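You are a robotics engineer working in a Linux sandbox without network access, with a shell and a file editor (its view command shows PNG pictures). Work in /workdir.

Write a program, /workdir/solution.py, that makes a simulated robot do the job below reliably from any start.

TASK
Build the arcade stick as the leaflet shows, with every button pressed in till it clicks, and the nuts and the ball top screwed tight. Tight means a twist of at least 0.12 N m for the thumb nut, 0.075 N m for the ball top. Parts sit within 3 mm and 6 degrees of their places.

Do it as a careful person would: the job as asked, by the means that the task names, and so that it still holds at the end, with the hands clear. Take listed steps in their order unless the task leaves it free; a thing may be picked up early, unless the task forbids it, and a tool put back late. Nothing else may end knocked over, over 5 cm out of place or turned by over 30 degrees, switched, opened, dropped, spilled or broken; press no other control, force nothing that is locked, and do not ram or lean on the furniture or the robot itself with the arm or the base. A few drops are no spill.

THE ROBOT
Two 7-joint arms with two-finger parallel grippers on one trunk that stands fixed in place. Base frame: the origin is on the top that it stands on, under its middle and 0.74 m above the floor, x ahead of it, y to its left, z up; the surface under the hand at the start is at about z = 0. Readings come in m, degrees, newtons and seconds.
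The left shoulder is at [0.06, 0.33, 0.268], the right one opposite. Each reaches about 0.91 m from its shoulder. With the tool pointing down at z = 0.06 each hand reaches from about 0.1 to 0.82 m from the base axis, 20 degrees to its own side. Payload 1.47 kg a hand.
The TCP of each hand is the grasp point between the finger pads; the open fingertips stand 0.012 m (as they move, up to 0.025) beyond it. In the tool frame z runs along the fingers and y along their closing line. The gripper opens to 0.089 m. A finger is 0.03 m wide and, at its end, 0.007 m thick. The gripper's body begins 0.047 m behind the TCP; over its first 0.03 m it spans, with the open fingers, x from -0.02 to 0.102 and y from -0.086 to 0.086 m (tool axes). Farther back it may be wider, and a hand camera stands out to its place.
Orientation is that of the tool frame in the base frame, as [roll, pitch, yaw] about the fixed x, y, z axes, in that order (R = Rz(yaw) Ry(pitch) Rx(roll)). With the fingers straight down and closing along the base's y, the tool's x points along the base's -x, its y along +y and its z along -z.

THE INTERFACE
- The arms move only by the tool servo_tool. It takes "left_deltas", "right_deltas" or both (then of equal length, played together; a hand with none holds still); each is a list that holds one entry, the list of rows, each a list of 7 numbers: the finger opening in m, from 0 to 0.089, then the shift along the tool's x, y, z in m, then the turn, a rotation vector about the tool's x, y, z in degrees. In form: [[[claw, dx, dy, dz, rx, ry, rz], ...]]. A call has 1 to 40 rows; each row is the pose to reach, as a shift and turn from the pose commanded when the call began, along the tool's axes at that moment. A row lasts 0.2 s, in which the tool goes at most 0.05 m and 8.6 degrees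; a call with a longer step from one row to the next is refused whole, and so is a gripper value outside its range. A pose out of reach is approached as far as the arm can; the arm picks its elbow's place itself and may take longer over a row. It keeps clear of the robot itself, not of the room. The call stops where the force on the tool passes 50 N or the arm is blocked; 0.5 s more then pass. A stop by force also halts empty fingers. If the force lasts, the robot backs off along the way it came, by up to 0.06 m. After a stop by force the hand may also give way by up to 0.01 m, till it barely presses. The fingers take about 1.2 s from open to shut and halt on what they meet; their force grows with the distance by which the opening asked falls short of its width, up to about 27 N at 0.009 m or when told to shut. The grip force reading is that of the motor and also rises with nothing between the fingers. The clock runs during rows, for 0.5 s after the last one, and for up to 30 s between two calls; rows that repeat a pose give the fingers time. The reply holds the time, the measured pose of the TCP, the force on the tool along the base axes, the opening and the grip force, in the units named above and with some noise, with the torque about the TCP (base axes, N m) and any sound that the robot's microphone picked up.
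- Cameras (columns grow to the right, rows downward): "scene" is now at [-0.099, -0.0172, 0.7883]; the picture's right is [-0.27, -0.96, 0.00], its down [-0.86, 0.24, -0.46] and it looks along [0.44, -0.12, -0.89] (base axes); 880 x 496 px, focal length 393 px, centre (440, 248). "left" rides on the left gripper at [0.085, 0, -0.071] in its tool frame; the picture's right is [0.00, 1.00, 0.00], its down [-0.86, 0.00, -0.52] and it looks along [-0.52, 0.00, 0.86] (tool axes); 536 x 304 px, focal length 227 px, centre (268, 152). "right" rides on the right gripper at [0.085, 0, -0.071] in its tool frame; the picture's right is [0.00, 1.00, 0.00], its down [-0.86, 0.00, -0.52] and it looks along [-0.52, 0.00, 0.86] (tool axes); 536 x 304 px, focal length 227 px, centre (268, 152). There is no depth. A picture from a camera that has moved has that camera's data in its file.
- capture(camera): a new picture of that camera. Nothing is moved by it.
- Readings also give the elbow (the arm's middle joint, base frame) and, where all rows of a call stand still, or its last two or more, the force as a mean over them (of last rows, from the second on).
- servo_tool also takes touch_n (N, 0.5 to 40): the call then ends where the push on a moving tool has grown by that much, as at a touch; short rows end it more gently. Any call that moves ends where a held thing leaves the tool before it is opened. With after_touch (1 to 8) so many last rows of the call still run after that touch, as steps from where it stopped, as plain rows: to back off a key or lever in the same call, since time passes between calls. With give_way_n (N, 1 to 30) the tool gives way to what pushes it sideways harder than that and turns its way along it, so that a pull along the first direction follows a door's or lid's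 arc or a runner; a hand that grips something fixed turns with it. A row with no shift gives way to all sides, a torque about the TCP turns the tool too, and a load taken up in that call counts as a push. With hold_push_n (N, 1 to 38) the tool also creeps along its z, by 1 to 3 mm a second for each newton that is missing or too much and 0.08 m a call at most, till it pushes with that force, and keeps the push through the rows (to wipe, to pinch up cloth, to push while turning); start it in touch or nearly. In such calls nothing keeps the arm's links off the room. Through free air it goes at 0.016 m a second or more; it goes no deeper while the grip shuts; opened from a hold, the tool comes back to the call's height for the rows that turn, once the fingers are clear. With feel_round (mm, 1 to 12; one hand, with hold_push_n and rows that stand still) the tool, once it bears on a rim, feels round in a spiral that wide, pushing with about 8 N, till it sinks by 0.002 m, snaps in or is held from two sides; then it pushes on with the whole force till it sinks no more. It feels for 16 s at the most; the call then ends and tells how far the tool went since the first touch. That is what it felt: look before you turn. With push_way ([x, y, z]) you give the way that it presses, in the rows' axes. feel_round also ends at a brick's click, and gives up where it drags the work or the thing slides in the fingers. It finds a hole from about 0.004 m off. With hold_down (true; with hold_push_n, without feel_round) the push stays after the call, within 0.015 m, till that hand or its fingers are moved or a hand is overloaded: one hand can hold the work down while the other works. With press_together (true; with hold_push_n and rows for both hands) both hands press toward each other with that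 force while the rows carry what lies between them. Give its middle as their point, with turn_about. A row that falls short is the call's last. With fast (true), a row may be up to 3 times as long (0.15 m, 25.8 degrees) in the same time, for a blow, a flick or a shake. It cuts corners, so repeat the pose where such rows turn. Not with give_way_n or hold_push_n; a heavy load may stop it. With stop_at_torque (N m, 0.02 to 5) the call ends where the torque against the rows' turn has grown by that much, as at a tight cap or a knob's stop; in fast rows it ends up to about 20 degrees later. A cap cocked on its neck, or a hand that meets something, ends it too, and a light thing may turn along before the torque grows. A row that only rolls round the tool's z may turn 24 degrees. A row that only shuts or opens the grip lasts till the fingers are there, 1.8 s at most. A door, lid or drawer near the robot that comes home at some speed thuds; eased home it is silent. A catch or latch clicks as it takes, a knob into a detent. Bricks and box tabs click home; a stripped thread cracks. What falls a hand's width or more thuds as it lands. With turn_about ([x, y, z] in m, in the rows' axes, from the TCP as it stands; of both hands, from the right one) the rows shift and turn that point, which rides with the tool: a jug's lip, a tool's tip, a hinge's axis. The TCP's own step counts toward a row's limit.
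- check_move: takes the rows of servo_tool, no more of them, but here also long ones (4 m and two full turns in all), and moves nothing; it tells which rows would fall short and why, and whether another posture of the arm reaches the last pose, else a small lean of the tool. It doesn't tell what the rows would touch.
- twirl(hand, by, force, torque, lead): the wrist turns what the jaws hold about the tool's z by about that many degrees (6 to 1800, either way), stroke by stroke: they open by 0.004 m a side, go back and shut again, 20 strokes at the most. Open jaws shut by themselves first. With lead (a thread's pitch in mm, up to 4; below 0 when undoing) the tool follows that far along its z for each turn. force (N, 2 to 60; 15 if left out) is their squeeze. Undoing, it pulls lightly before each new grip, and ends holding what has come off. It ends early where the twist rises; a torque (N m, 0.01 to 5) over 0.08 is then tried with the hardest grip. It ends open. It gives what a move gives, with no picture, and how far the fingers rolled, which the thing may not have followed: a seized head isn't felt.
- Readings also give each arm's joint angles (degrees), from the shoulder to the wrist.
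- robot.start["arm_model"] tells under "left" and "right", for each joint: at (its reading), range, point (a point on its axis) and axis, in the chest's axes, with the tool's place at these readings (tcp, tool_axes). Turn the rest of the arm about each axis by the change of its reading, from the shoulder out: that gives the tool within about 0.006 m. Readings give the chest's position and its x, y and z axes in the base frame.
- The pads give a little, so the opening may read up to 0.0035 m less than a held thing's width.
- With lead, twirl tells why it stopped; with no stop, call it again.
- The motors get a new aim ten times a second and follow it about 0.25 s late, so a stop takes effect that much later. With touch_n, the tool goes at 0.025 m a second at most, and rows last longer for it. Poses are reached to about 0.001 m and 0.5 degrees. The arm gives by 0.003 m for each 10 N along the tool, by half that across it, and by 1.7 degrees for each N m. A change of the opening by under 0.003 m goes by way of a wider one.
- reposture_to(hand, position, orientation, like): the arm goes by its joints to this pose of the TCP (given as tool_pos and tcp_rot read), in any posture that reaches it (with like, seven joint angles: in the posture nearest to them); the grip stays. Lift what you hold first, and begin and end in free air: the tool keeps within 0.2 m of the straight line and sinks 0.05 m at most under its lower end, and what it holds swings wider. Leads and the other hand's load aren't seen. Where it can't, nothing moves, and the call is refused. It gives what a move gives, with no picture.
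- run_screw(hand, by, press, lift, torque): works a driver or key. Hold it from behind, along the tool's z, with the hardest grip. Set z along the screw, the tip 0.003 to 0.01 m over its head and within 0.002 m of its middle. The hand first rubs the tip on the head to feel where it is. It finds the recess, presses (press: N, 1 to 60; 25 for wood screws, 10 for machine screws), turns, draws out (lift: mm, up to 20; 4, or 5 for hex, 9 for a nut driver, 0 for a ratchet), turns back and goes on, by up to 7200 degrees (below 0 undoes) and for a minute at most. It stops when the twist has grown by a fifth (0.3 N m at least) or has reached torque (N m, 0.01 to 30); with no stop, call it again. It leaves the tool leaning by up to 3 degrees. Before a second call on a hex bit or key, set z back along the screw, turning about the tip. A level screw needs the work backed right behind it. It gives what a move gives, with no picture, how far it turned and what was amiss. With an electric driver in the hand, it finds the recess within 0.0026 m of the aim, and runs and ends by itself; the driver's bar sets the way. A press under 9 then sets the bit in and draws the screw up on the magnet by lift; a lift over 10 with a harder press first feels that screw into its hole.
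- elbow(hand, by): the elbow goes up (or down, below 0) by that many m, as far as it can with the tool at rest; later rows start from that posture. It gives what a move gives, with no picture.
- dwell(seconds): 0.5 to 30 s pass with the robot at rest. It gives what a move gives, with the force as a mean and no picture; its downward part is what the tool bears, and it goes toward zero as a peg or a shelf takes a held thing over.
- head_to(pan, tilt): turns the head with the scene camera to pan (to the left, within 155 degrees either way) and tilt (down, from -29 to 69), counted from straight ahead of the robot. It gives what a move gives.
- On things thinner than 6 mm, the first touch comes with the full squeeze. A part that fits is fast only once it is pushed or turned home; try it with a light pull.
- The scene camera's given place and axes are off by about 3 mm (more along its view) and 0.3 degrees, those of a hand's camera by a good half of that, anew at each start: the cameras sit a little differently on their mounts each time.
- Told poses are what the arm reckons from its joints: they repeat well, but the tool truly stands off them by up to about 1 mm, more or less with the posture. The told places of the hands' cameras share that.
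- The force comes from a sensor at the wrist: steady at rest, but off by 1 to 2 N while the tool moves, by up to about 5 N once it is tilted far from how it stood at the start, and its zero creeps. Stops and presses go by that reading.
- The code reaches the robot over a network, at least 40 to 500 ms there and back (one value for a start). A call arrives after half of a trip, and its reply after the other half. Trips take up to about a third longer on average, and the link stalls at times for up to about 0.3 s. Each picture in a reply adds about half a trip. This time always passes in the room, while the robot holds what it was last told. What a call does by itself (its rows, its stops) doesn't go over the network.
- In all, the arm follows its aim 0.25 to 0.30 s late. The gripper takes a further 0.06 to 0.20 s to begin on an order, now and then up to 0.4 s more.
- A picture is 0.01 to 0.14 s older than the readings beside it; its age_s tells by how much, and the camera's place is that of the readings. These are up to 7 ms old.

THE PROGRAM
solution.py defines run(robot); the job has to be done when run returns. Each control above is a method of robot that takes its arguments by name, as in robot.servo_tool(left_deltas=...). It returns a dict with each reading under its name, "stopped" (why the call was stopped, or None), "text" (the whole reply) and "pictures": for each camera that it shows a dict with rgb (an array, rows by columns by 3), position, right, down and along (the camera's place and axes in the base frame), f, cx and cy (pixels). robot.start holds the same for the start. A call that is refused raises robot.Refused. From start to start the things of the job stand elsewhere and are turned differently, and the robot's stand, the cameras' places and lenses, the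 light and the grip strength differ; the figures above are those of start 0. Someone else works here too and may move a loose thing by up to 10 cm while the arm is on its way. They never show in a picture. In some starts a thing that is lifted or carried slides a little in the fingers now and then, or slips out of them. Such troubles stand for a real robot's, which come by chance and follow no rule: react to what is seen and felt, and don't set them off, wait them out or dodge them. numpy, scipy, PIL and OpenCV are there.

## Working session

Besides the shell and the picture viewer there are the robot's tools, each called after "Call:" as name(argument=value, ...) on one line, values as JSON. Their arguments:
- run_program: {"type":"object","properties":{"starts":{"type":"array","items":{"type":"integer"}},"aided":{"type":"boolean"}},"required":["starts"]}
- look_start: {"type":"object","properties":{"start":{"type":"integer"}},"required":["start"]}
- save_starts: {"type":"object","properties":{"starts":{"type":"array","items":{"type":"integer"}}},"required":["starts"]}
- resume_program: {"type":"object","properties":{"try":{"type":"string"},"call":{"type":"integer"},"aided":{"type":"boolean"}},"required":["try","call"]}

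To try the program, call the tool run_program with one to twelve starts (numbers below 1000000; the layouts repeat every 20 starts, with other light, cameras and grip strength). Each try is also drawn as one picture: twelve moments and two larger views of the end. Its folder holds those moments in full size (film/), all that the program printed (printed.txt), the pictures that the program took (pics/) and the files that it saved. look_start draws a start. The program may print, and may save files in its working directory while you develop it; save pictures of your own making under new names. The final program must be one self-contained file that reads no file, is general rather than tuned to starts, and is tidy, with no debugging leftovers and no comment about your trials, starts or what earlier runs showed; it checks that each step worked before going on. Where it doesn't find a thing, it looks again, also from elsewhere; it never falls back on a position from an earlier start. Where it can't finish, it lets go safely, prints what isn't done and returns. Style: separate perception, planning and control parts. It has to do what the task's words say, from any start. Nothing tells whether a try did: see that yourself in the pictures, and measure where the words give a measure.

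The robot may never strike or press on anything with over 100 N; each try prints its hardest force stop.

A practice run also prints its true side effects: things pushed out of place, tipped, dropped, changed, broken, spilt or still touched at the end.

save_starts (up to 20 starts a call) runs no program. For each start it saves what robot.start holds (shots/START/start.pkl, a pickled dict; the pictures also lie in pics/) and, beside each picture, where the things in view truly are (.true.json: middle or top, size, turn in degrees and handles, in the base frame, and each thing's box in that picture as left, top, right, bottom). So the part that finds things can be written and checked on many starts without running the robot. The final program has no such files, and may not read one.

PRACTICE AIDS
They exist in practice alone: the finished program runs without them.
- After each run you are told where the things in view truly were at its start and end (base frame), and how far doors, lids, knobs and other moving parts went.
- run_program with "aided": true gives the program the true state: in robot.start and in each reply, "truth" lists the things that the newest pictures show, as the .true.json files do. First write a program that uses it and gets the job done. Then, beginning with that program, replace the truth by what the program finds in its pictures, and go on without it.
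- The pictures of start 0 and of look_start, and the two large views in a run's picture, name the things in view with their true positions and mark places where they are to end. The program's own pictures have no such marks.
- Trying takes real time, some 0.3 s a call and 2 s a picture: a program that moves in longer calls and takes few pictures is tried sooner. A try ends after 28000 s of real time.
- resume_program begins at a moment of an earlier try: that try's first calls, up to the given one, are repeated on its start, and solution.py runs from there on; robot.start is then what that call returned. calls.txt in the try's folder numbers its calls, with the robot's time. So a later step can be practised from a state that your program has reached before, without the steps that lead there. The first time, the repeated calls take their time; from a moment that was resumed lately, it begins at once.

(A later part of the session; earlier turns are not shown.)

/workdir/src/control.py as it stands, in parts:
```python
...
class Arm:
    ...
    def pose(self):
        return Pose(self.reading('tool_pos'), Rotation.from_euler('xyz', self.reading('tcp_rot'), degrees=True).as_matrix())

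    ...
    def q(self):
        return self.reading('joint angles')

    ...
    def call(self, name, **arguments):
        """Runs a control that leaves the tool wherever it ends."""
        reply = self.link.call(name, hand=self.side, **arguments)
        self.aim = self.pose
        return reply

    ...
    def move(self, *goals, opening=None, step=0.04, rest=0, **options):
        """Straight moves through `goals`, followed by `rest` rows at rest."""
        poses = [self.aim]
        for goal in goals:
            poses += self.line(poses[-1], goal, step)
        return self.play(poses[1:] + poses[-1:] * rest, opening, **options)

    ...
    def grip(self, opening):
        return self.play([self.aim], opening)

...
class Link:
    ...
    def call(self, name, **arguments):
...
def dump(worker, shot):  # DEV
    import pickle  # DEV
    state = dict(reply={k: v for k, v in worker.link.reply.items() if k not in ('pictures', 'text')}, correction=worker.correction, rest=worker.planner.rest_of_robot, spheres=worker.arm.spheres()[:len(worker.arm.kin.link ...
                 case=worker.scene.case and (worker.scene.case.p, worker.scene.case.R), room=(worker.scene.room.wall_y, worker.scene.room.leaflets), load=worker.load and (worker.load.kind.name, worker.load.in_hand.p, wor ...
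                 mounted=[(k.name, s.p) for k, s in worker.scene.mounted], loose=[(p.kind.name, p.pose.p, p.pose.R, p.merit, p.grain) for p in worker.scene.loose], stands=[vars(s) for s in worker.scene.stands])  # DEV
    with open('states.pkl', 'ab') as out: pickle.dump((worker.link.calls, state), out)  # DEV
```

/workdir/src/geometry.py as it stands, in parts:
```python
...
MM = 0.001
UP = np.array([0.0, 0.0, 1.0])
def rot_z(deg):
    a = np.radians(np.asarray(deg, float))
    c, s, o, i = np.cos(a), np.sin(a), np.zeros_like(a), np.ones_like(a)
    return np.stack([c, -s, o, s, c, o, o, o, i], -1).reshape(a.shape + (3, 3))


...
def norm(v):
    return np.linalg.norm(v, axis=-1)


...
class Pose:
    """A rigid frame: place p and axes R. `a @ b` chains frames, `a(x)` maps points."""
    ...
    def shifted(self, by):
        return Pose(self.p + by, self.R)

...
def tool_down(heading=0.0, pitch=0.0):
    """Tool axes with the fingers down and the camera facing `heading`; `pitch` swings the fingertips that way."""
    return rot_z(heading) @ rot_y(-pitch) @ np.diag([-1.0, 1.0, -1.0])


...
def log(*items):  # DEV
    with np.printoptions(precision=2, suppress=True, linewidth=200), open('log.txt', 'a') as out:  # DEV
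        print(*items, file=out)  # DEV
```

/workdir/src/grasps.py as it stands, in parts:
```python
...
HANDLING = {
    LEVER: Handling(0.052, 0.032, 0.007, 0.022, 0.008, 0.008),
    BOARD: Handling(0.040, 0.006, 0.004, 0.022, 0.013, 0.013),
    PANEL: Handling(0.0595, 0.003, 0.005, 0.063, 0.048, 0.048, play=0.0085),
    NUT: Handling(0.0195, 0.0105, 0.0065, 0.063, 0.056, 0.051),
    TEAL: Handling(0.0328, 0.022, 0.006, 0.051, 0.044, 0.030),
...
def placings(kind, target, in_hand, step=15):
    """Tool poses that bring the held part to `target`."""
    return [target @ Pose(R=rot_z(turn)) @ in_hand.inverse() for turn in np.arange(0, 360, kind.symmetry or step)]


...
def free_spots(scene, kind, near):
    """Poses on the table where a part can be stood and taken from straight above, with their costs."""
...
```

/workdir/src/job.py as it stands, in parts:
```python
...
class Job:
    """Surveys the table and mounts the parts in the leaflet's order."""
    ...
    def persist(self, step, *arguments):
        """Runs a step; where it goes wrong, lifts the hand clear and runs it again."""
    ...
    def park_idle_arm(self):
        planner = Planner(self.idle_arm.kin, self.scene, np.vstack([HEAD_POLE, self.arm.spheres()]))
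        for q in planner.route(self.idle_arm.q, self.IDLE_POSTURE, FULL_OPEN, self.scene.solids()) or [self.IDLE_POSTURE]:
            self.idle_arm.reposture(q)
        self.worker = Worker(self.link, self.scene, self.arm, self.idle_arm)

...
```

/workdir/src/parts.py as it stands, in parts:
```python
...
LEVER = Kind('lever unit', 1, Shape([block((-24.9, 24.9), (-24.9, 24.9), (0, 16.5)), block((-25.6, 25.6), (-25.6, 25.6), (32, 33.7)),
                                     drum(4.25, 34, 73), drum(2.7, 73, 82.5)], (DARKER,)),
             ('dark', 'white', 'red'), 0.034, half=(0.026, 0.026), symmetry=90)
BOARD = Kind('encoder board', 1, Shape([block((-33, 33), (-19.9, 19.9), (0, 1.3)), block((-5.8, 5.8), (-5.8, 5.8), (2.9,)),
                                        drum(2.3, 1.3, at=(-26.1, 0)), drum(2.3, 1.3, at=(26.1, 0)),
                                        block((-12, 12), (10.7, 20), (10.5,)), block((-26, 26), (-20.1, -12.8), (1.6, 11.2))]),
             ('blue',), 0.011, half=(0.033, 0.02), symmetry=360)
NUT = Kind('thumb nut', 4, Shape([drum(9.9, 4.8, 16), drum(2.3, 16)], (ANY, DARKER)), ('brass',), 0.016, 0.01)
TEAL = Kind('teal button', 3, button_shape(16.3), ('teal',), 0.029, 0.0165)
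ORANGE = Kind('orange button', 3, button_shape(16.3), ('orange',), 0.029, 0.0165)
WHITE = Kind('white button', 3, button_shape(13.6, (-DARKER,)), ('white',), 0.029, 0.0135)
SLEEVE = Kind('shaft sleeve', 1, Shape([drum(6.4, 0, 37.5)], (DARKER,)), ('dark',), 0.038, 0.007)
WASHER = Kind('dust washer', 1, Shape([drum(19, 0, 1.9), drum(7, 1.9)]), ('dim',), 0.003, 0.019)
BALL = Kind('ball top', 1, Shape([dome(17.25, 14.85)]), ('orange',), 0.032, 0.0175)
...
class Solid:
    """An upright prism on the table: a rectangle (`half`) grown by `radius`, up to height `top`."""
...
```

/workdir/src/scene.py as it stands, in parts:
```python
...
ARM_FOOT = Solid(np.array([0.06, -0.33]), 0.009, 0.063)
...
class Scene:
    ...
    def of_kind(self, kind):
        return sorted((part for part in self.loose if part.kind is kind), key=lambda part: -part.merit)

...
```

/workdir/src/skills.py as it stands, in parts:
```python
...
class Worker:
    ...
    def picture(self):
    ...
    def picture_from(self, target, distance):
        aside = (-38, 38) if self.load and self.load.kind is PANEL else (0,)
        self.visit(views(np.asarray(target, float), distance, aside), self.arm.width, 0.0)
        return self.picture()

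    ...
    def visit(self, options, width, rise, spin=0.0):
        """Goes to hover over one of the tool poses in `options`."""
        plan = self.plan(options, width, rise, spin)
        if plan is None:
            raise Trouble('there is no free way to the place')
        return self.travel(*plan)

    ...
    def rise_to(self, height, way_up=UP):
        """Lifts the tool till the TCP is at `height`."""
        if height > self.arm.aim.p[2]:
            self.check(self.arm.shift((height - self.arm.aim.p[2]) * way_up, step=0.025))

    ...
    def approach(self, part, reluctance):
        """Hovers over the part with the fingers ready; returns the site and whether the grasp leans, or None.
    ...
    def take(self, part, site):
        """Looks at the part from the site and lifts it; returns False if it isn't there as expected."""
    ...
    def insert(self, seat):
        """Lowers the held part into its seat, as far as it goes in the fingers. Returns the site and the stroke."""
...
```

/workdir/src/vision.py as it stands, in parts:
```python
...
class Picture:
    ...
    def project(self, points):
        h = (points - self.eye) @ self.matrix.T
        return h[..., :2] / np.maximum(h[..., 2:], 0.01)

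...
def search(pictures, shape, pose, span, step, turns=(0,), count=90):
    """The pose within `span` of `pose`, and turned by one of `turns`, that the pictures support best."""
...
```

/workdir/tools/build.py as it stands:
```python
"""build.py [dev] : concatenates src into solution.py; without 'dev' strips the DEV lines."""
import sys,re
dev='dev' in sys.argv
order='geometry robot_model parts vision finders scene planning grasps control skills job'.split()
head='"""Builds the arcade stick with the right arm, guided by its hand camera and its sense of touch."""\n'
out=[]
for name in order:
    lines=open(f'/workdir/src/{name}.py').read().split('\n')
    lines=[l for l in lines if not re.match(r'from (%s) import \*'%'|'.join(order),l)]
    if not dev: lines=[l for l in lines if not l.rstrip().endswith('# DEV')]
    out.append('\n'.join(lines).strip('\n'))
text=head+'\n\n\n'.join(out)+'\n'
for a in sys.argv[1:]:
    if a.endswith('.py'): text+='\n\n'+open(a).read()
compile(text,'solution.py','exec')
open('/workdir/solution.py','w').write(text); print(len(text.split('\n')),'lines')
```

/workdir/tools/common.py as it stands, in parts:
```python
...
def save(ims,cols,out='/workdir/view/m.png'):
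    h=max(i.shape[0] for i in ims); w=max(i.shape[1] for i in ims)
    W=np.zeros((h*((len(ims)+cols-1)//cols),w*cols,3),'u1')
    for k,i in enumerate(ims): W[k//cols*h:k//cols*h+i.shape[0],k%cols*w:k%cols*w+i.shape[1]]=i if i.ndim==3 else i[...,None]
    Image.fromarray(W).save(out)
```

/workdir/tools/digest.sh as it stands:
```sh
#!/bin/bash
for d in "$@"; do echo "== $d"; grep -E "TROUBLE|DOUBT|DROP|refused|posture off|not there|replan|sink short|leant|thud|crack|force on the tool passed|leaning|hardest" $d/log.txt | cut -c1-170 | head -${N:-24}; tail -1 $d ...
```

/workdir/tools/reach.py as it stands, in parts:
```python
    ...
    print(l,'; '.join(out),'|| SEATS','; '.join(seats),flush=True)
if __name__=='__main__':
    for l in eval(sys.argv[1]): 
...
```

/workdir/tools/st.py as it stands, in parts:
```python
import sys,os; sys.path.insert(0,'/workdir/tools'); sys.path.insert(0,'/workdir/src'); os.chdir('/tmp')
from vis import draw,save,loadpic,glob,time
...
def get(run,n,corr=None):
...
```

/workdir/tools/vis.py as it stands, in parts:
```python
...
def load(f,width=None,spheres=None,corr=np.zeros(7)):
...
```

Call:
run_program(starts=[65,68,75,76], aided=true)

```text
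start 65: the program ran to its end; ended at 1321 s after 676 calls; force stops 0; side effects: none; picture: runs/031_start65/film.png
truly, at the start (base frame, m): encoder board middle [0.376, -0.043, 0.006], turned 65.0 degrees; lever unit middle [0.412, -0.153, 0.042], turned -31.0 degrees; control panel middle [0.203, -0.06, 0.014], turned -6.0 degrees; shaft sleeve middle [0.43, -0.375, 0.019], turned -179.0 degrees; dust washer middle [0.495, -0.051, 0.011], turned 103.0 degrees; thumb nut middle [0.491, -0.354, 0.008], turned -51.0 degrees; thumb nut middle [0.357, -0.43, 0.008], turned -87.0 degrees; thumb nut middle [0.391, -0.232, 0.008], turned -12.0 degrees; thumb nut middle [0.382, -0.595, 0.008], turned 157.0 degrees; orange button middle [0.288, -0.656, 0.014], turned 5.0 degrees; orange button middle [0.12, -0.577, 0.014], turned 162.0 degrees; orange button middle [0.471, -0.47, 0.014], turned -77.0 degrees; teal button middle [0.301, -0.512, 0.014], turned -64.0 degrees; teal button middle [0.162, -0.473, 0.014], turned -17.0 degrees; teal button middle [0.454, -0.288, 0.014], turned -144.0 degrees; white button middle [0.382, -0.481, 0.014], turned 28.0 degrees
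truly, at the end (base frame, m): encoder board middle [0.294, -0.319, 0.019], turned -90.0 degrees; lever unit middle [0.259, -0.222, 0.05], turned 1.0 degrees; control panel middle [0.265, -0.281, 0.05], turned -90.0 degrees; shaft sleeve middle [0.259, -0.222, 0.061], turned 3.0 degrees; dust washer middle [0.259, -0.222, 0.052], turned 84.0 degrees; thumb nut middle [0.202, -0.378, 0.059], turned 118.0 degrees; thumb nut middle [0.202, -0.182, 0.059], turned -24.0 degrees; thumb nut middle [0.328, -0.378, 0.059], turned -48.0 degrees; thumb nut middle [0.328, -0.182, 0.059], turned -94.0 degrees; orange button middle [0.237, -0.321, 0.045], turned -174.0 degrees; orange button middle [0.234, -0.359, 0.045], turned 11.0 degrees; orange button middle [0.229, -0.283, 0.045], turned -169.0 degrees; teal button middle [0.272, -0.359, 0.045], turned -33.0 degrees; teal button middle [0.275, -0.321, 0.045], turned 101.0 degrees; teal button middle [0.267, -0.283, 0.045], turned -112.0 degrees; white button middle [0.315, -0.306, 0.045], turned 85.0 degrees
trouble: the thumb nut slipped out of the fingers 106
The arcade stick is built.

start 68: the program ran to its end; ended at 566 s after 281 calls; force stops 0; side effects: none; picture: runs/031_start68/film.png
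truly, at the start (base frame, m): encoder board middle [0.482, 0.117, 0.006], turned -80.0 degrees; lever unit middle [0.436, -0.165, 0.042], turned 156.0 degrees; control panel middle [0.293, 0.029, 0.014], turned 4.0 degrees; shaft sleeve middle [0.497, 0.051, 0.019], turned 23.0 degrees; dust washer middle [0.447, 0.031, 0.011], turned 87.0 degrees; thumb nut middle [0.418, -0.417, 0.008], turned 175.0 degrees; thumb nut middle [0.343, -0.345, 0.008], turned 143.0 degrees; thumb nut middle [0.232, -0.533, 0.008], turned 56.0 degrees; thumb nut middle [0.098, -0.167, 0.008], turned -118.0 degrees; orange button middle [0.488, -0.235, 0.014], turned -15.0 degrees; orange button middle [0.382, -0.277, 0.014], turned 148.0 degrees; teal button middle [0.245, -0.429, 0.014], turned 79.0 degrees; teal button middle [0.339, -0.402, 0.014], turned -69.0 degrees; teal button middle [0.38, -0.484, 0.014], turned 93.0 degrees; white button middle [0.092, -0.111, 0.014], turned -176.0 degrees; white button middle [0.307, -0.552, 0.014], turned 71.0 degrees
truly, at the end (base frame, m): encoder board middle [0.295, -0.219, 0.019], turned -90.0 degrees; lever unit middle [0.258, -0.122, 0.05], turned 180.0 degrees; control panel middle [0.264, -0.18, 0.05], turned -90.0 degrees; shaft sleeve middle [0.497, 0.051, 0.019], turned 23.0 degrees; dust washer middle [0.447, 0.031, 0.011], turned 87.0 degrees; thumb nut middle [0.328, -0.082, 0.059], turned 93.0 degrees; thumb nut middle [0.314, -0.326, 0.008], turned -82.0 degrees; thumb nut middle [0.202, -0.278, 0.059], turned 59.0 degrees; thumb nut middle [0.328, -0.278, 0.059], turned 167.0 degrees; orange button middle [0.488, -0.235, 0.014], turned -15.0 degrees; orange button middle [0.382, -0.277, 0.014], turned 148.0 degrees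; orange button middle [0.067, -0.517, 0.014], turned -172.0 degrees; teal button middle [0.245, -0.429, 0.014], turned 79.0 degrees; teal button middle [0.339, -0.402, 0.014], turned -69.0 degrees; teal button middle [0.38, -0.484, 0.014], turned 93.0 degrees; white button middle [0.092, -0.111, 0.014], turned -176.0 degrees
trouble: the thumb nut slipped out of the fingers 278
Stopped because the arm was stopped: stopped in row 2 (right hand): the held thing left the tool; the commanded pose is now the measured one. Not done: thumb nut, teal button, teal button, teal button, orange button, orange button, orange button, white button, white button, white button, shaft sleeve, dust washer, ball top.

start 75: the program ran to its end; ended at 1180 s after 658 calls; force stops 0; side effects: none; picture: runs/031_start75/film.png
truly, at the start (base frame, m): encoder board middle [0.419, -0.258, 0.006], turned 86.0 degrees; lever unit middle [0.474, -0.413, 0.042], turned -40.0 degrees; control panel middle [0.198, -0.164, 0.014], turned -6.0 degrees; shaft sleeve middle [0.155, -0.317, 0.019], turned 142.0 degrees; dust washer middle [0.365, -0.075, 0.011], turned 53.0 degrees; thumb nut middle [0.374, -0.346, 0.008], turned 63.0 degrees; thumb nut middle [0.432, -0.588, 0.008], turned -107.0 degrees; thumb nut middle [0.422, -0.637, 0.008], turned -21.0 degrees; thumb nut middle [0.496, -0.691, 0.008], turned -57.0 degrees; orange button middle [0.311, -0.588, 0.014], turned 167.0 degrees; orange button middle [0.396, -0.522, 0.014], turned 117.0 degrees; orange button middle [0.223, -0.728, 0.014], turned 57.0 degrees; teal button middle [0.329, -0.68, 0.014], turned 4.0 degrees; teal button middle [0.446, -0.75, 0.014], turned 39.0 degrees; teal button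 middle [0.485, -0.613, 0.014], turned 0.0 degrees; white button middle [0.023, -0.486, 0.014], turned 27.0 degrees
truly, at the end (base frame, m): encoder board middle [0.296, -0.42, 0.019], turned -90.0 degrees; lever unit middle [0.259, -0.322, 0.05], turned 1.0 degrees; control panel middle [0.266, -0.379, 0.05], turned -90.0 degrees; shaft sleeve middle [0.259, -0.321, 0.061], turned 7.0 degrees; dust washer middle [0.26, -0.321, 0.052], turned 39.0 degrees; thumb nut middle [0.202, -0.477, 0.059], turned 26.0 degrees; thumb nut middle [0.328, -0.478, 0.059], turned -117.0 degrees; thumb nut middle [0.328, -0.282, 0.059], turned -176.0 degrees; thumb nut middle [0.202, -0.281, 0.059], turned 176.0 degrees; orange button middle [0.234, -0.457, 0.045], turned -168.0 degrees; orange button middle [0.238, -0.419, 0.045], turned -108.0 degrees; orange button middle [0.23, -0.381, 0.045], turned 55.0 degrees; teal button middle [0.276, -0.419, 0.045], turned 50.0 degrees; teal button middle [0.272, -0.457, 0.045], turned 81.0 degrees; teal button middle [0.268, -0.381, 0.045], turned 18.0 degrees; white button middle [0.316, -0.437, 0.045], turned -152.0 degrees
The arcade stick is built.

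start 76: the program ran to its end; ended at 381 s after 255 calls; force stops 0; side effects: none; picture: runs/031_start76/film.png
truly, at the start (base frame, m): encoder board middle [0.417, -0.174, 0.006], turned -91.0 degrees; lever unit middle [0.492, -0.154, 0.042], turned -2.0 degrees; control panel middle [0.253, -0.026, 0.014], turned -14.0 degrees; shaft sleeve middle [0.201, -0.453, 0.019], turned -121.0 degrees; dust washer middle [0.444, -0.031, 0.011], turned 121.0 degrees; thumb nut middle [0.408, -0.434, 0.008], turned 15.0 degrees; thumb nut middle [0.426, -0.337, 0.008], turned 112.0 degrees; thumb nut middle [0.4, -0.259, 0.008], turned 109.0 degrees; thumb nut middle [0.314, -0.471, 0.008], turned -78.0 degrees; orange button middle [0.38, -0.532, 0.014], turned -171.0 degrees; orange button middle [0.14, -0.175, 0.014], turned -88.0 degrees; orange button middle [0.242, -0.622, 0.014], turned -141.0 degrees; teal button middle [0.328, -0.662, 0.014], turned 23.0 degrees; teal button middle [0.432, -0.629, 0.014], turned -94.0 degrees; teal button middle [0.473, -0.572, 0.014], turned -86.0 degrees; white button middle [0.158, -0.514, 0.014], turned -27.0 degrees
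truly, at the end (base frame, m): encoder board middle [0.296, -0.319, 0.019], turned -90.0 degrees; lever unit middle [0.259, -0.222, 0.05], turned 0.0 degrees; control panel middle [0.247, -0.281, 0.081], turned -78.0 degrees; dust washer middle [0.444, -0.031, 0.011], turned 121.0 degrees; thumb nut middle [0.408, -0.434, 0.008], turned 15.0 degrees; thumb nut middle [0.426, -0.337, 0.008], turned 112.0 degrees; thumb nut middle [0.4, -0.259, 0.008], turned 109.0 degrees; thumb nut middle [0.314, -0.471, 0.008], turned -78.0 degrees; orange button middle [0.38, -0.532, 0.014], turned -171.0 degrees; orange button middle [0.14, -0.175, 0.014], turned -88.0 degrees; orange button middle [0.242, -0.622, 0.014], turned -141.0 degrees; teal button middle [0.328, -0.662, 0.014], turned 23.0 degrees; teal button middle [0.432, -0.629, 0.014], turned -94.0 degrees; white button middle [0.428, -0.387, 0.014], turned 86.0 degrees; ball top middle [0.35, -0.585, 0.016], turned -2.0 degrees; panel rest middle [0.253, -0.026, 0.006], turned -14.0 degrees
trouble: the panel slipped out of the fingers 85
trouble: no panel is to be seen within reach 144
trouble: no panel is to be seen within reach 199
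trouble: no panel is to be seen within reach 254
Stopped because no panel is to be seen within reach. Not done: panel, thumb nut, thumb nut, thumb nut, thumb nut, teal button, teal button, teal button, orange button, orange button, orange button, white button, white button, white button, shaft sleeve, dust washer, ball top.
```

```bash
cd /workdir && tools/digest.sh runs/031*
```

```text
== runs/031_start65
   posture off [  -6.9    1.2    3.5  134.3    0.    44.3 -138.3] [ 17. -28.  12. 155.   7.  53.  23.]
TROUBLE the thumb nut slipped out of the fingers 106
DROP at [ 489.9 -355.1  123. ]
 approach teal button [ 163.05 -473.27    0.  ] leaning 2.8 0.014
   refused [  28.  -20.  -17.  143.   74.   -7. -112.] [  57.  -30.  -32.  148.  112.  -35. -115.]
 approach orange button [ 288.53 -655.73    0.  ] leaning 7.7 0.014
   posture off [ 109.9    1.9 -130.9  134.9    1.8   46.4   52.8] [ 125.    2. -146.  135.    1.   46.   53.]
   refused [ 112.   22. -134.  145.  -67.   -9.   79.] [ 112.   32. -134.  149. -111.  -36.  102.]
The arcade stick is built.
== runs/031_start68
 approach thumb nut [  99.79 -165.47    0.  ] leaning 2.5 0.014
 approach thumb nut [ 232.59 -530.6     0.  ] leaning 2.6 0.014
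   refused [ 58.  10. -73. 143. -70.  -8.  -2.] [  87.   21. -103.  141. -103.  -33.   32.]
TROUBLE the thumb nut slipped out of the fingers 278
DROP at [ 343.5 -344.4  123.3]
Stopped because the arm was stopped: stopped in row 2 (right hand): the held thing left the tool; the commanded pose is now the measured one. Not done: thumb nut, teal button, teal button, teal button
== runs/031_start75
   refused [ 18.  -9. -17. 130.  76.  -3. -85.] [ 49. -25. -27. 144. 114. -32. -85.]
 approach teal button [ 444.97 -750.17    0.  ] leaning 4.2 0.014
 approach orange button [ 222.68 -726.58    0.  ] leaning 2.7 0.014
 approach white button [  23.64 -485.72    0.  ] leaning 3.0 0.014
 approach shaft sleeve [ 154.59 -316.54    0.  ] leaning 14.8 0.008
   refused [ 69. -30. -37. 150. 111. -20. -51.] [ 42. -27. -23. 152.  84.   3.  -8.]
The arcade stick is built.
== runs/031_start76
   posture off [  -9.3  -34.2  -13.9  165.    30.9   71.8 -132.2] [ -11.  -34.  -12.  165.   31.   72. -133.]
TROUBLE the panel slipped out of the fingers 85
DROP at [ 274.3 -278.1  153.1]
TROUBLE no panel is to be seen within reach 144
TROUBLE no panel is to be seen within reach 199
TROUBLE no panel is to be seen within reach 254
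Stopped because no panel is to be seen within reach. Not done: panel, thumb nut, thumb nut, thumb nut, thumb nut, teal button, teal button, teal button, orange button, orange button, orange button, wh
```

```bash
cd /workdir && for s in 65 68 76; do echo == $s; grep -B9 -A9 "TROUBLE the .* slipped" runs/031_start$s/log.txt | cut -c1-260; done; sed -n 100,108p runs/031_start65/calls.txt; sed -n 272,282p runs/031_start68/calls.txt;  sed -n 79,88p runs/031_start76/calls.txt
```

```text
== 65
   sits panel [-0.16 -0.14  0.  ] 0.87 0.56
STEP thumb nut [-98  63] 97 166.1
 approach thumb nut [ 490.05 -354.09    0.  ]  1.0 0.014
  picture 101 171.1 [ 490.  -354.2  123.8] [  -6.    1.    3.  134.    0.   44. -138.]
   seen [ 490.64 -354.81    0.  ] 0.0 1.1 TRUE [491, -354, 8] yaw -51.0 tilt 0 z [0.0, 0.016]
   grip 0.0195 [-0.24 -0.19  0.5 ]
 hover thumb nut 4.3 280.0
     # 106 reposture_to 180.6 ['stopped (right hand): the held thing left the tool'] [ 0.6  0.1 -0.1]
   posture off [  -6.9    1.2    3.5  134.3    0.    44.3 -138.3] [ 17. -28.  12. 155.   7.  53.  23.]
TROUBLE the thumb nut slipped out of the fingers 106
DROP at [ 489.9 -355.1  123. ]
  picture 110 186.6 [ 453.9 -354.8  195.1] [-17. -30.  16. 162.  29.  18. -26.]
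[('encoder board', [0.295, -0.319, 0.019], 0), ('lever unit', [0.259, -0.221, 0.05], 0), ('control panel', [0.266, -0.281, 0.05], 0), ('shaft sleeve', [0.43, -0.375, 0.019], 0), ('dust washer', [0.495, -0.051, 0.011], 0), ('thumb nut', [0.49, -0.354, 0.008], 0
 hover thumb nut 3.5 280.0
  picture 113 191.1 [ 329.5 -182.1  157.9] [  7. -29.  21. 155.  13.  53.  19.]
   case [ 267.01 -279.94] -89.81 0.81 0.79
   sits thumb nut [2.55 1.47] 0.25 1.0 colour 0.0
  picture 115 192.8 [ 329.5 -182.1  157.9] [  7. -29.  21. 155.  13.  53.  19.]
   case [ 267.12 -279.82] -89.8 0.81 0.78
== 68
     # 261 twirl 541.2 ['fingers rolled: 11.0', 'strokes: 2', 'stopped: the twist at the wrist rose to the torque asked for'] [ 0.3 -0.3  0.1]
  picture 265 544.8 [ 201.4 -277.8  124.3] [ 121.   51. -131.  164. -139.  -62.   53.]
   case [ 263.83 -179.73] -89.59 0.86 0.31
   sits thumb nut [0.27 0.47] 0.91 1.0 colour 0.83
STEP thumb nut [-98 -63] 266 546.1
 approach thumb nut [ 343.39 -345.42    0.  ]  2.8 0.014
  picture 274 556.1 [ 343.  -345.2  123.4] [ 15. -30. -19. 162. -13.  47.  52.]
   seen [ 343.46 -344.47    0.  ] 0.0 0.76 TRUE [343, -345, 8] yaw 143.0 tilt 0 z [0.0, 0.016]
   grip 0.0195 [-0.06 -0.03  0.7 ]
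TROUBLE the thumb nut slipped out of the fingers 278
DROP at [ 343.5 -344.4  123.3]
     # 279 servo_tool 564.1 ['stopped in row 2 (right hand): the held thing left the tool'] [0.3 0.  0.5]
== 76
 approach panel [253.08 -25.76  12.  ]  2.1 0.0085
  picture 77 119.2 [254.6 -16.9 130.3] [  16.   11.   24.  126.   27.   75. -145.]
   seen [252.99 -25.92  12.  ] 0.0 1.37 TRUE [253, -26, 14] yaw -14.0 tilt 0 z [0.012, 0.015]
   grip 0.0596 [0.03 0.44 0.15]
  picture 84 128.3 [ 384.8 -278.8  153.4] [ -13.  -10.   -2.  146.   41.   68. -136.]
   case [ 264.91 -279.59] -89.8 0.66 0.34
 hover panel 5.6 0.0
     # 85 reposture_to 130.2 ['stopped (right hand): the held thing left the tool'] [ 0.4  0.6 -0.4]
   posture off [  -9.3  -34.2  -13.9  165.    30.9   71.8 -132.2] [ -11.  -34.  -12.  165.   31.   72. -133.]
TROUBLE the panel slipped out of the fingers 85
DROP at [ 274.3 -278.1  153.1]
  picture 89 134.0 [ 305.3 -296.4  195.1] [  21.  -20.  -24.  141.    7.   84. -152.]
[('encoder board', [0.296, -0.319, 0.019], 0), ('lever unit', [0.259, -0.222, 0.05], 0), ('control panel', [0.247, -0.281, 0.081], 15), ('shaft sleeve', [0.201, -0.453, 0.019], 0), ('dust washer', [0.444, -0.031, 0.011], 0), ('thumb nut', [0.408, -0.434, 0.008
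 hover panel 4.0 0.0
  picture 92 142.1 [ 273.6 -276.1  153.1] [ -8. -39. -10. 166.  29.  70.  53.]
   sits panel [-0.67 -1.47  0.  ] 0.08 0.46
  picture 94 143.3 [ 273.5 -276.1  153.1] [ -8. -39. -10. 166.  29.  70.  53.]
   sits panel [-0.62  0.44  0.  ] 0.07 0.47
  picture 98 148.3 [313.8 -36.6 185.6] [ 26. -26.  33. 154. -22.  34.  76.]
100 171.1 s dwell
101 171.3 s capture
102 173.9 s servo_tool
103 175.9 s servo_tool
104 177.4 s servo_tool
105 179.0 s servo_tool
106 180.6 s reposture_to
107 181.8 s servo_tool
108 185.3 s reposture_to
272 554.9 s servo_tool
273 556.1 s dwell
274 556.2 s capture
275 558.4 s servo_tool
276 560.3 s servo_tool
277 561.7 s servo_tool
278 563.2 s servo_tool
279 564.1 s servo_tool
280 565.4 s servo_tool
79 123.0 s servo_tool
80 124.2 s servo_tool
81 125.6 s servo_tool
82 127.2 s reposture_to
83 128.3 s dwell
84 128.3 s capture
85 130.2 s reposture_to
86 131.0 s servo_tool
87 132.9 s reposture_to
88 134.0 s dwell
```

View /workdir/runs/031_start76/film.png

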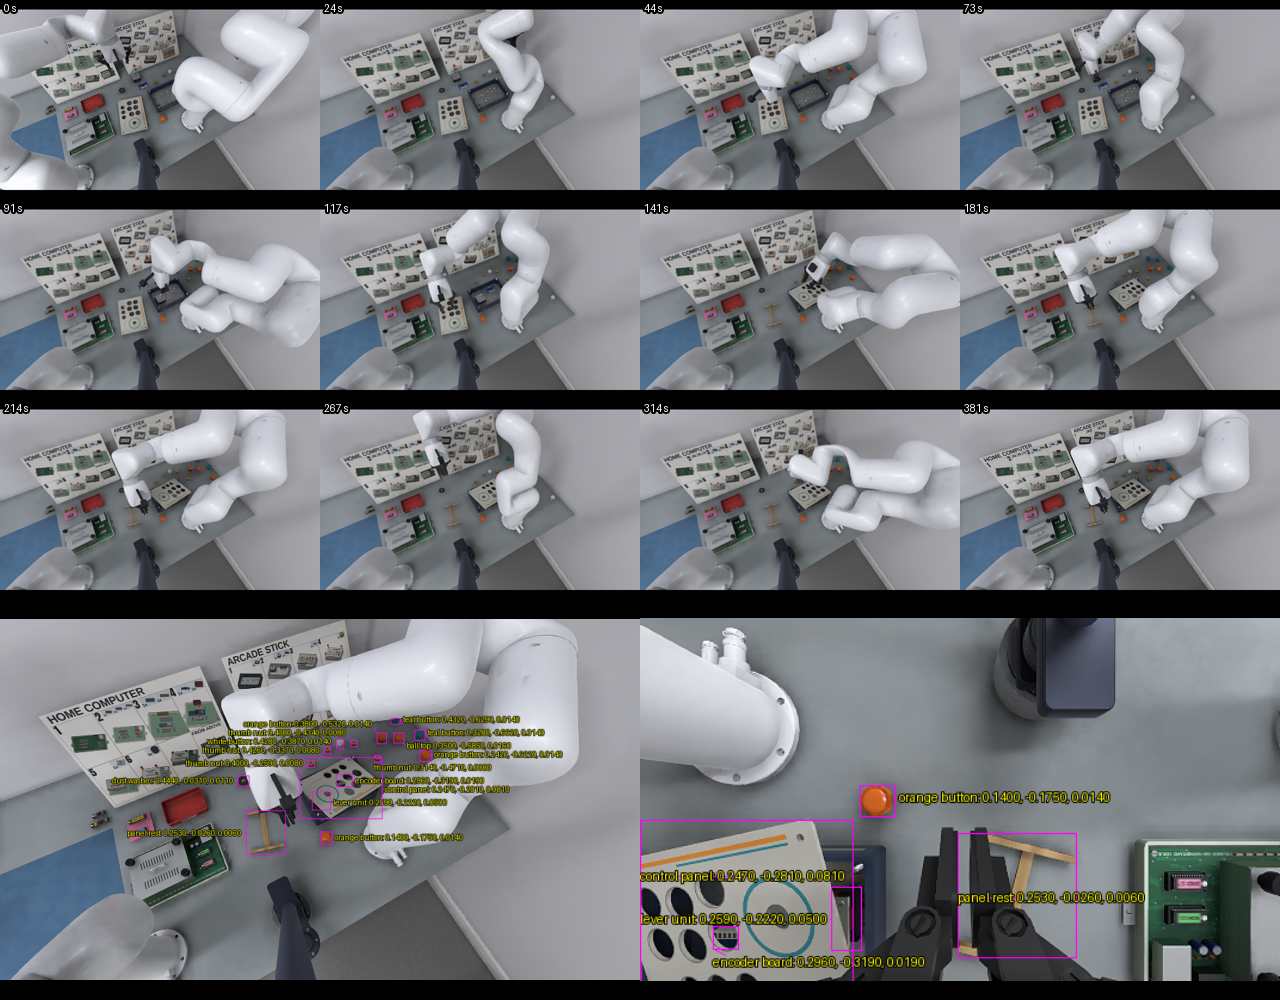

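```bash
cd /workdir && for d in runs/02[238]_start* runs/031*; do n=$(grep -c "^   grip" $d/log.txt); s=$(grep "^   held \[" $d/log.txt | python3 -c "
import sys,re
o=[]
for i,l in enumerate(sys.stdin):
    v=[float(x) for x in re.search(r'\[(.*?)\]',l).group(1).split()]
    if max(map(abs,v))>1.8: o.append((i,[round(x,1) for x in v]))
print(o)"); echo "$d grips $n slides $s drops $(grep -c 'TROUBLE.*slipped' $d/log.txt) moved $(grep -c 'not there\|replan' $d/log.txt)"; done; tail -3 runs/028_start68/printed.txt | cut -c1-200; grep -h "heard" runs/031*/log.txt | cut -c1-130 | sed 's/.*\[\(.stopped[^,]*,\)\? *//' | cut -c1-40 | sort | uniq -c | sort -rn | head
```

```text
runs/022_start40 grips 14 slides [] drops 0 moved 2
runs/022_start41 grips 6 slides [(5, [-3.0, -0.1, -0.0])] drops 0 moved 1
runs/022_start42 grips 5 slides [(5, [-2.7, -0.3, -0.0])] drops 0 moved 0
runs/022_start43 grips 2 slides [] drops 0 moved 0
runs/023_start44 grips 19 slides [(3, [-1.3, -0.1, 2.7]), (6, [-2.6, 0.3, 8.3])] drops 0 moved 2
runs/023_start45 grips 21 slides [] drops 0 moved 0
runs/023_start48 grips 11 slides [] drops 0 moved 0
runs/023_start59 grips 12 slides [] drops 0 moved 1
runs/028_start65 grips 0 slides [] drops 0 moved 0
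runs/028_start68 grips 44 slides [(0, [-0.5, 0.2, 4.4])] drops 0 moved 0
runs/028_start76 grips 3 slides [] drops 0 moved 0
runs/028_start79 grips 25 slides [] drops 0 moved 1
runs/031_start65 grips 23 slides [(6, [1.8, -0.8, 0.0]), (13, [-0.4, 0.6, 4.5]), (16, [-3.9, 0.4, 4.8])] drops 1 moved 0
runs/031_start68 grips 9 slides [] drops 1 moved 0
runs/031_start75 grips 23 slides [(16, [-4.6, 0.0, 3.3])] drops 0 moved 0
runs/031_start76 grips 3 slides [] drops 1 moved 0
trouble: the thumb nut could not be taken 591
trouble: the thumb nut could not be taken 742
Stopped because the thumb nut could not be taken. Not done: thumb nut, thumb nut, thumb nut, teal button, teal button, teal button, orange button, orange button, orange button, white button, white but
      1 1.3 0.4 1.1]
      1 1.1  0.8 -0.1]
      1 0.6 0.9 0. ]
      1 0.4 1.4 1.1]
      1 0.3 0.5 0.8]
      1 0.3 0.4 0.5]
      1 0.3  1.1 -0.6]
      1 0.2 0.3 0.2]
      1 0.2  0.6 -0.2]
      1 -1.2  0.3  2.4]
```

```bash
cd /workdir
cat > exp/drops.py <<'E'
def run(robot):
    import pickle
    job=Job(robot); job.park_idle_arm(); job.persist(job.survey); w=job.worker; arm=job.arm; sc=job.scene
    rng=np.random.default_rng(int(abs(sc.case.p[1])*1000)); rec=[]
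    for i,kind in enumerate([NUT,TEAL,SLEEVE,WHITE,NUT,BALL,ORANGE,WASHER,BOARD,LEVER,NUT,TEAL,WHITE,ORANGE,NUT,TEAL]):
        try:
            own=[p for p in sc.of_kind(kind) if not getattr(p,'done',0) and not any(norm(p.pose.p[:2]-r['at'][:2])<.03 for r in rec if r['at'] is not None) and norm(p.pose.p[:2]-ARM_FOOT.centre)>.24 and p.pose.p[1]>sc.room.wall_y+.12]
            if not own: continue
            got=w.approach(own[0],20)
            if not got or not w.take(own[0],got[0]): continue
            spot=free_spots(sc,LEVER,arm.pose.p)[0][0]
            moving=i%2
            way=rot_z(rng.uniform(0,360))@np.array([.05,0,0])*moving
            w.visit([(t.shifted(-way),0) for t in placings(kind,spot,w.load.in_hand,30)],.06,.11)
            w.load=None
            arm.move(arm.aim.shifted(2*way),step=.025,opening=HANDLING[kind].width+.008)
            job.link.call('dwell',seconds=2)
            drop=arm.pose.p
            arm.grip(.004)
            p=w.picture_from(spot.p,.3); n1=job.link.calls
            T=[t for t in job.link.reply['truth'] if t['name'].endswith(kind.name)]
            known=[q.pose.p for q in sc.of_kind(kind)]+[r['at'] for r in rec if r['at'] is not None and r['kind']==kind.name]
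            T=[t for t in T if all(norm(np.array(t['centre'][:2])-k[:2])>.012 for k in known)]
            t=T[0] if T else None
            log('DROPPED',kind.name,'moving',moving,'at',spot.p/MM,t)
            n2=None
            if t:
                at=np.array(t['centre']); sc.stands.append(Solid(at,.04,.02))
                try:
                    w.visit([(Pose(at*(1,1,0)+.135*UP,tool_down(h)),0) for h in range(0,360,30)],.05,0.); arm.grip(.05); w.picture(); n2=job.link.calls
                except Trouble: pass
            rec.append(dict(kind=kind.name,calls=(n1,n2),at=t and np.array(t['centre']),truth=t,all=job.link.reply['truth']))
            pickle.dump(rec,open('drops.pkl','wb'))
        except (Trouble,robot.Refused) as e:
            log('TROUBLE',e); w.load=None; arm.grip(.06); w.rise_to(.17)
E
python3 tools/build.py dev exp/drops.py
```

```text
2035 lines
```

Call:
run_program(starts=[10,11], aided=true)

```text
start 10: the program ran to its end; ended at 427 s after 259 calls; force stops 0; side effects: none; picture: runs/032_start10/film.png
truly, at the start (base frame, m): encoder board middle [0.445, -0.415, 0.006], turned -108.0 degrees; lever unit middle [0.489, -0.321, 0.042], turned -91.0 degrees; control panel middle [0.225, -0.163, 0.014], turned -3.0 degrees; shaft sleeve middle [0.508, -0.237, 0.019], turned 3.0 degrees; dust washer middle [0.494, -0.165, 0.011], turned 99.0 degrees; thumb nut middle [0.479, -0.712, 0.008], turned -152.0 degrees; thumb nut middle [0.373, -0.421, 0.008], turned 155.0 degrees; thumb nut middle [0.298, -0.666, 0.008], turned -104.0 degrees; thumb nut middle [0.391, -0.678, 0.008], turned 81.0 degrees; orange button middle [0.476, -0.612, 0.014], turned -32.0 degrees; orange button middle [0.41, -0.558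, 0.014], turned 43.0 degrees; orange button middle [0.38, -0.499, 0.014], turned 166.0 degrees; teal button middle [0.056, -0.574, 0.014], turned -101.0 degrees; teal button middle [0.399, -0.751, 0.014], turned 55.0 degrees; teal button middle [0.179, -0.633, 0.014], turned -38.0 degrees; white button middle [0.156, -0.538, 0.014], turned -139.0 degrees
truly, at the end (base frame, m): encoder board middle [0.425, -0.434, 0.02], turned -9.0 degrees; lever unit middle [0.411, -0.315, 0.042], turned -86.0 degrees; control panel middle [0.225, -0.163, 0.014], turned -3.0 degrees; shaft sleeve middle [0.366, -0.567, 0.007], turned -105.0 degrees; dust washer middle [0.367, -0.14, 0.001], turned 139.0 degrees; thumb nut middle [0.41, -0.225, 0.008], turned 175.0 degrees; thumb nut middle [0.274, -0.63, 0.008], turned -86.0 degrees; thumb nut middle [0.391, -0.678, 0.008], turned 81.0 degrees; orange button middle [0.343, -0.656, 0.014], turned -96.0 degrees; orange button middle [0.38, -0.499, 0.014], turned 166.0 degrees; teal button middle [0.398, -0.751, 0.014], turned 54.0 degrees; teal button middle [0.468, -0.097, 0.016], turned 49.0 degrees; white button middle [0.162, -0.671, 0.013], turned -89.0 degrees; white button middle [0.153, -0.693, 0.014], turned 85.0 degrees; ball top middle [0.2, -0.644, 0.017], turned 98.0 degrees; arcade stick case middle [0.265, -0.38, 0.031], turned -90.0 degrees

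start 11: the program ran to its end; ended at 417 s after 262 calls; force stops 0; side effects: none; picture: runs/032_start11/film.png
truly, at the start (base frame, m): encoder board middle [0.453, -0.509, 0.006], turned -143.0 degrees; lever unit middle [0.4, -0.36, 0.042], turned 171.0 degrees; control panel middle [0.191, -0.126, 0.014], turned 1.0 degrees; shaft sleeve middle [0.224, -0.563, 0.019], turned 174.0 degrees; dust washer middle [0.466, -0.16, 0.011], turned 93.0 degrees; thumb nut middle [0.349, -0.203, 0.008], turned 41.0 degrees; thumb nut middle [0.332, -0.621, 0.008], turned -19.0 degrees; thumb nut middle [0.302, -0.706, 0.008], turned -100.0 degrees; thumb nut middle [0.141, -0.656, 0.008], turned -88.0 degrees; orange button middle [0.043, -0.512, 0.014], turned 10.0 degrees; orange button middle [0.391, -0.275, 0.014], turned -137.0 degrees; orange button middle [0.27, -0.551, 0.014], turned 76.0 degrees; teal button middle [0.48, -0.373, 0.014], turned -1.0 degrees; teal button middle [0.242, -0.678, 0.014], turned 121.0 degrees; teal button middle [0.145, -0.593, 0.014], turned 42.0 degrees; white button middle [0.416, -0.439, 0.014], turned -161.0 degrees
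truly, at the end (base frame, m): lever unit middle [0.444, -0.345, 0.042], turned 133.0 degrees; control panel middle [0.191, -0.126, 0.014], turned 1.0 degrees; shaft sleeve middle [0.379, -0.195, 0.019], turned -134.0 degrees; dust washer middle [0.437, -0.076, 0.001], turned -121.0 degrees; thumb nut middle [0.378, -0.107, 0.008], turned 66.0 degrees; thumb nut middle [0.338, -0.694, 0.009], turned 1.0 degrees; thumb nut middle [0.302, -0.706, 0.008], turned -100.0 degrees; orange button middle [0.043, -0.512, 0.014], turned 10.0 degrees; orange button middle [0.458, -0.206, 0.016], turned -80.0 degrees; orange button middle [0.292, -0.528, 0.014], turned 77.0 degrees; teal button middle [0.234, -0.248, 0.016], turned -122.0 degrees; teal button middle [0.242, -0.678, 0.014], turned 121.0 degrees; teal button middle [0.227, -0.582, 0.014], turned -126.0 degrees; white button middle [0.14, -0.63, 0.014], turned 143.0 degrees; white button middle [0.303, -0.563, 0.013], turned 46.0 degrees; white button middle [0.333, -0.565, 0.014], turned 111.0 degrees
```

```bash
cd /workdir; grep -h "DROPPED\|TROUBLE" runs/032*/log.txt | sed "s/'name': '[a-z ]*', //; s/'size': [^]]*], //" | cut -c1-260
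```

```text
DROPPED thumb nut moving 0 at [ 410. -225.    0.] {'centre': [0.41, -0.225, 0.008], 'yaw': 175.0, 'tilt': 0, 'foot_top_z': [0.0, 0.016]}
DROPPED teal button moving 1 at [425. -90.   0.] {'centre': [0.468, -0.097, 0.016], 'yaw': 49.0, 'tilt': 84, 'foot_top_z': [-0.006, 0.038]}
DROPPED shaft sleeve moving 0 at [ 320. -555.    0.] {'centre': [0.366, -0.567, 0.007], 'yaw': -105.0, 'tilt': 90, 'foot_top_z': [-0.003, 0.016]}
DROPPED white button moving 1 at [ 245. -570.    0.] {'centre': [0.171, -0.658, 0.013], 'yaw': 41.0, 'tilt': 84, 'foot_top_z': [-0.007, 0.033]}
DROPPED thumb nut moving 0 at [ 275. -630.    0.] {'centre': [0.274, -0.63, 0.008], 'yaw': -86.0, 'tilt': 0, 'foot_top_z': [0.0, 0.016]}
DROPPED ball top moving 1 at [ 230. -555.    0.] None
DROPPED orange button moving 0 at [ 455. -630.    0.] {'centre': [0.457, -0.753, 0.016], 'yaw': -111.0, 'tilt': 84, 'foot_top_z': [-0.009, 0.04]}
DROPPED dust washer moving 1 at [ 395. -135.    0.] {'centre': [0.367, -0.14, 0.001], 'yaw': 139.0, 'tilt': 0, 'foot_top_z': [0.0, 0.003]}
DROPPED encoder board moving 0 at [ 425. -420.    0.] {'centre': [0.425, -0.434, 0.02], 'yaw': -9.0, 'tilt': 90, 'foot_top_z': [0.0, 0.04]}
DROPPED lever unit moving 1 at [ 425. -330.    0.] {'centre': [0.411, -0.315, 0.042], 'yaw': -86.0, 'tilt': 0, 'foot_top_z': [0.0, 0.083]}
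DROPPED teal button moving 1 at [ 230. -555.    0.] {'centre': [0.177, -0.544, 0.014], 'yaw': -28.0, 'tilt': 0, 'foot_top_z': [0.0, 0.029]}
DROPPED orange button moving 1 at [ 440. -615.    0.] {'centre': [0.343, -0.656, 0.014], 'yaw': -96.0, 'tilt': 180, 'foot_top_z': [0.0, 0.029]}
DROPPED thumb nut moving 0 at [ 380. -105.    0.] {'centre': [0.378, -0.107, 0.008], 'yaw': 66.0, 'tilt': 0, 'foot_top_z': [0.0, 0.016]}
DROPPED teal button moving 1 at [ 380. -195.    0.] {'centre': [0.234, -0.248, 0.016], 'yaw': -122.0, 'tilt': 84, 'foot_top_z': [-0.009, 0.04]}
DROPPED shaft sleeve moving 0 at [ 380. -195.    0.] {'centre': [0.379, -0.195, 0.019], 'yaw': -134.0, 'tilt': 0, 'foot_top_z': [0.0, 0.038]}
DROPPED white button moving 1 at [ 425. -630.    0.] {'centre': [0.303, -0.561, 0.013], 'yaw': 44.0, 'tilt': 84, 'foot_top_z': [-0.006, 0.032]}
DROPPED thumb nut moving 0 at [ 425. -630.    0.] {'centre': [0.425, -0.631, 0.008], 'yaw': -56.0, 'tilt': 0, 'foot_top_z': [0.0, 0.016]}
DROPPED orange button moving 0 at [ 425. -285.    0.] {'centre': [0.449, -0.294, 0.016], 'yaw': -113.0, 'tilt': 84, 'foot_top_z': [-0.006, 0.038]}
TROUBLE there is no free way to the place
DROPPED encoder board moving 0 at [ 440. -525.    0.] {'centre': [0.441, -0.524, 0.006], 'yaw': -7.0, 'tilt': 0, 'foot_top_z': [0.0, 0.011]}
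DROPPED lever unit moving 1 at [ 455. -375.    0.] {'centre': [0.444, -0.345, 0.042], 'yaw': 133.0, 'tilt': 0, 'foot_top_z': [0.0, 0.083]}
DROPPED thumb nut moving 0 at [ 335. -645.    0.] {'centre': [0.338, -0.694, 0.009], 'yaw': 1.0, 'tilt': 90, 'foot_top_z': [-0.004, 0.022]}
DROPPED teal button moving 1 at [ 140. -600.    0.] {'centre': [0.227, -0.582, 0.014], 'yaw': -126.0, 'tilt': 180, 'foot_top_z': [0.0, 0.029]}
DROPPED white button moving 0 at [ 140. -630.    0.] {'centre': [0.14, -0.63, 0.014], 'yaw': 143.0, 'tilt': 0, 'foot_top_z': [0.0, 0.029]}
```

```bash
cd /workdir && cat > tools/dropset.py <<'E'
import sys; sys.path.insert(0,'/workdir/tools')
from st import *
def cases(pattern='032_start*'):
    for d in sorted(glob.glob('/workdir/runs/'+pattern)):
        run=os.path.basename(d)
        for r in pickle.load(open(d+'/drops.pkl','rb')): yield run,r
def crop(p,at,size=70,k=3):
    uv=p.project(np.array(at)); im=np.clip(p.rgb*1.2,0,255).astype('u1')
    return cv2.resize(cv2.getRectSubPix(im,(size,size),tuple(map(float,uv))),None,fx=k,fy=k,interpolation=cv2.INTER_CUBIC)
if __name__=='__main__':
    ims=[]
    for run,r in cases():
        t=r['truth']
        if not t or (t['tilt']==0 and r['kind'] not in('dust washer',)): continue
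        for n in r['calls']:
            im=crop(get(run,n),t['centre'],80,2.4) if n else np.zeros((192,192,3),'u1')
            cv2.putText(im,f"{r['kind'][:6]} {t['tilt']} {n}",(2,12),0,.45,(255,255,0)); ims.append(im)
    while len(ims)%8: ims.append(ims[0]*0)
    save(np.vstack([np.hstack(ims[i:i+8]) for i in range(0,len(ims),8)]),'m')
E
grep -n "def save" -A3 tools/common.py; python3 tools/dropset.py; ls -t view | head -2
```

```text
38:def save(ims,cols,out='/workdir/view/m.png'):
39-    h=max(i.shape[0] for i in ims); w=max(i.shape[1] for i in ims)
40-    W=np.zeros((h*((len(ims)+cols-1)//cols),w*cols,3),'u1')
41-    for k,i in enumerate(ims): W[k//cols*h:k//cols*h+i.shape[0],k%cols*w:k%cols*w+i.shape[1]]=i if i.ndim==3 else i[...,None]
m.png
bg.pngTraceback (most recent call last):
  File "/workdir/tools/dropset.py", line 19, in <module>
    save(np.vstack([np.hstack(ims[i:i+8]) for i in range(0,len(ims),8)]),'m')
    ~~~~^^^^^^^^^^^^^^^^^^^^^^^^^^^^^^^^^^^^^^^^^^^^^^^^^^^^^^^^^^^^^^^^^^^^^
  File "/workdir/tools/common.py", line 40, in save
    W=np.zeros((h*((len(ims)+cols-1)//cols),w*cols,3),'u1')
                    ~~~~~~~~^~~~~
TypeError: unsupported operand type(s) for +: 'int' and 'str'
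```

```bash
cd /workdir && sed -i "s/    save(np.vstack.*/    save(ims,8)/" tools/dropset.py && python3 tools/dropset.py
```

```text
(no output)
```

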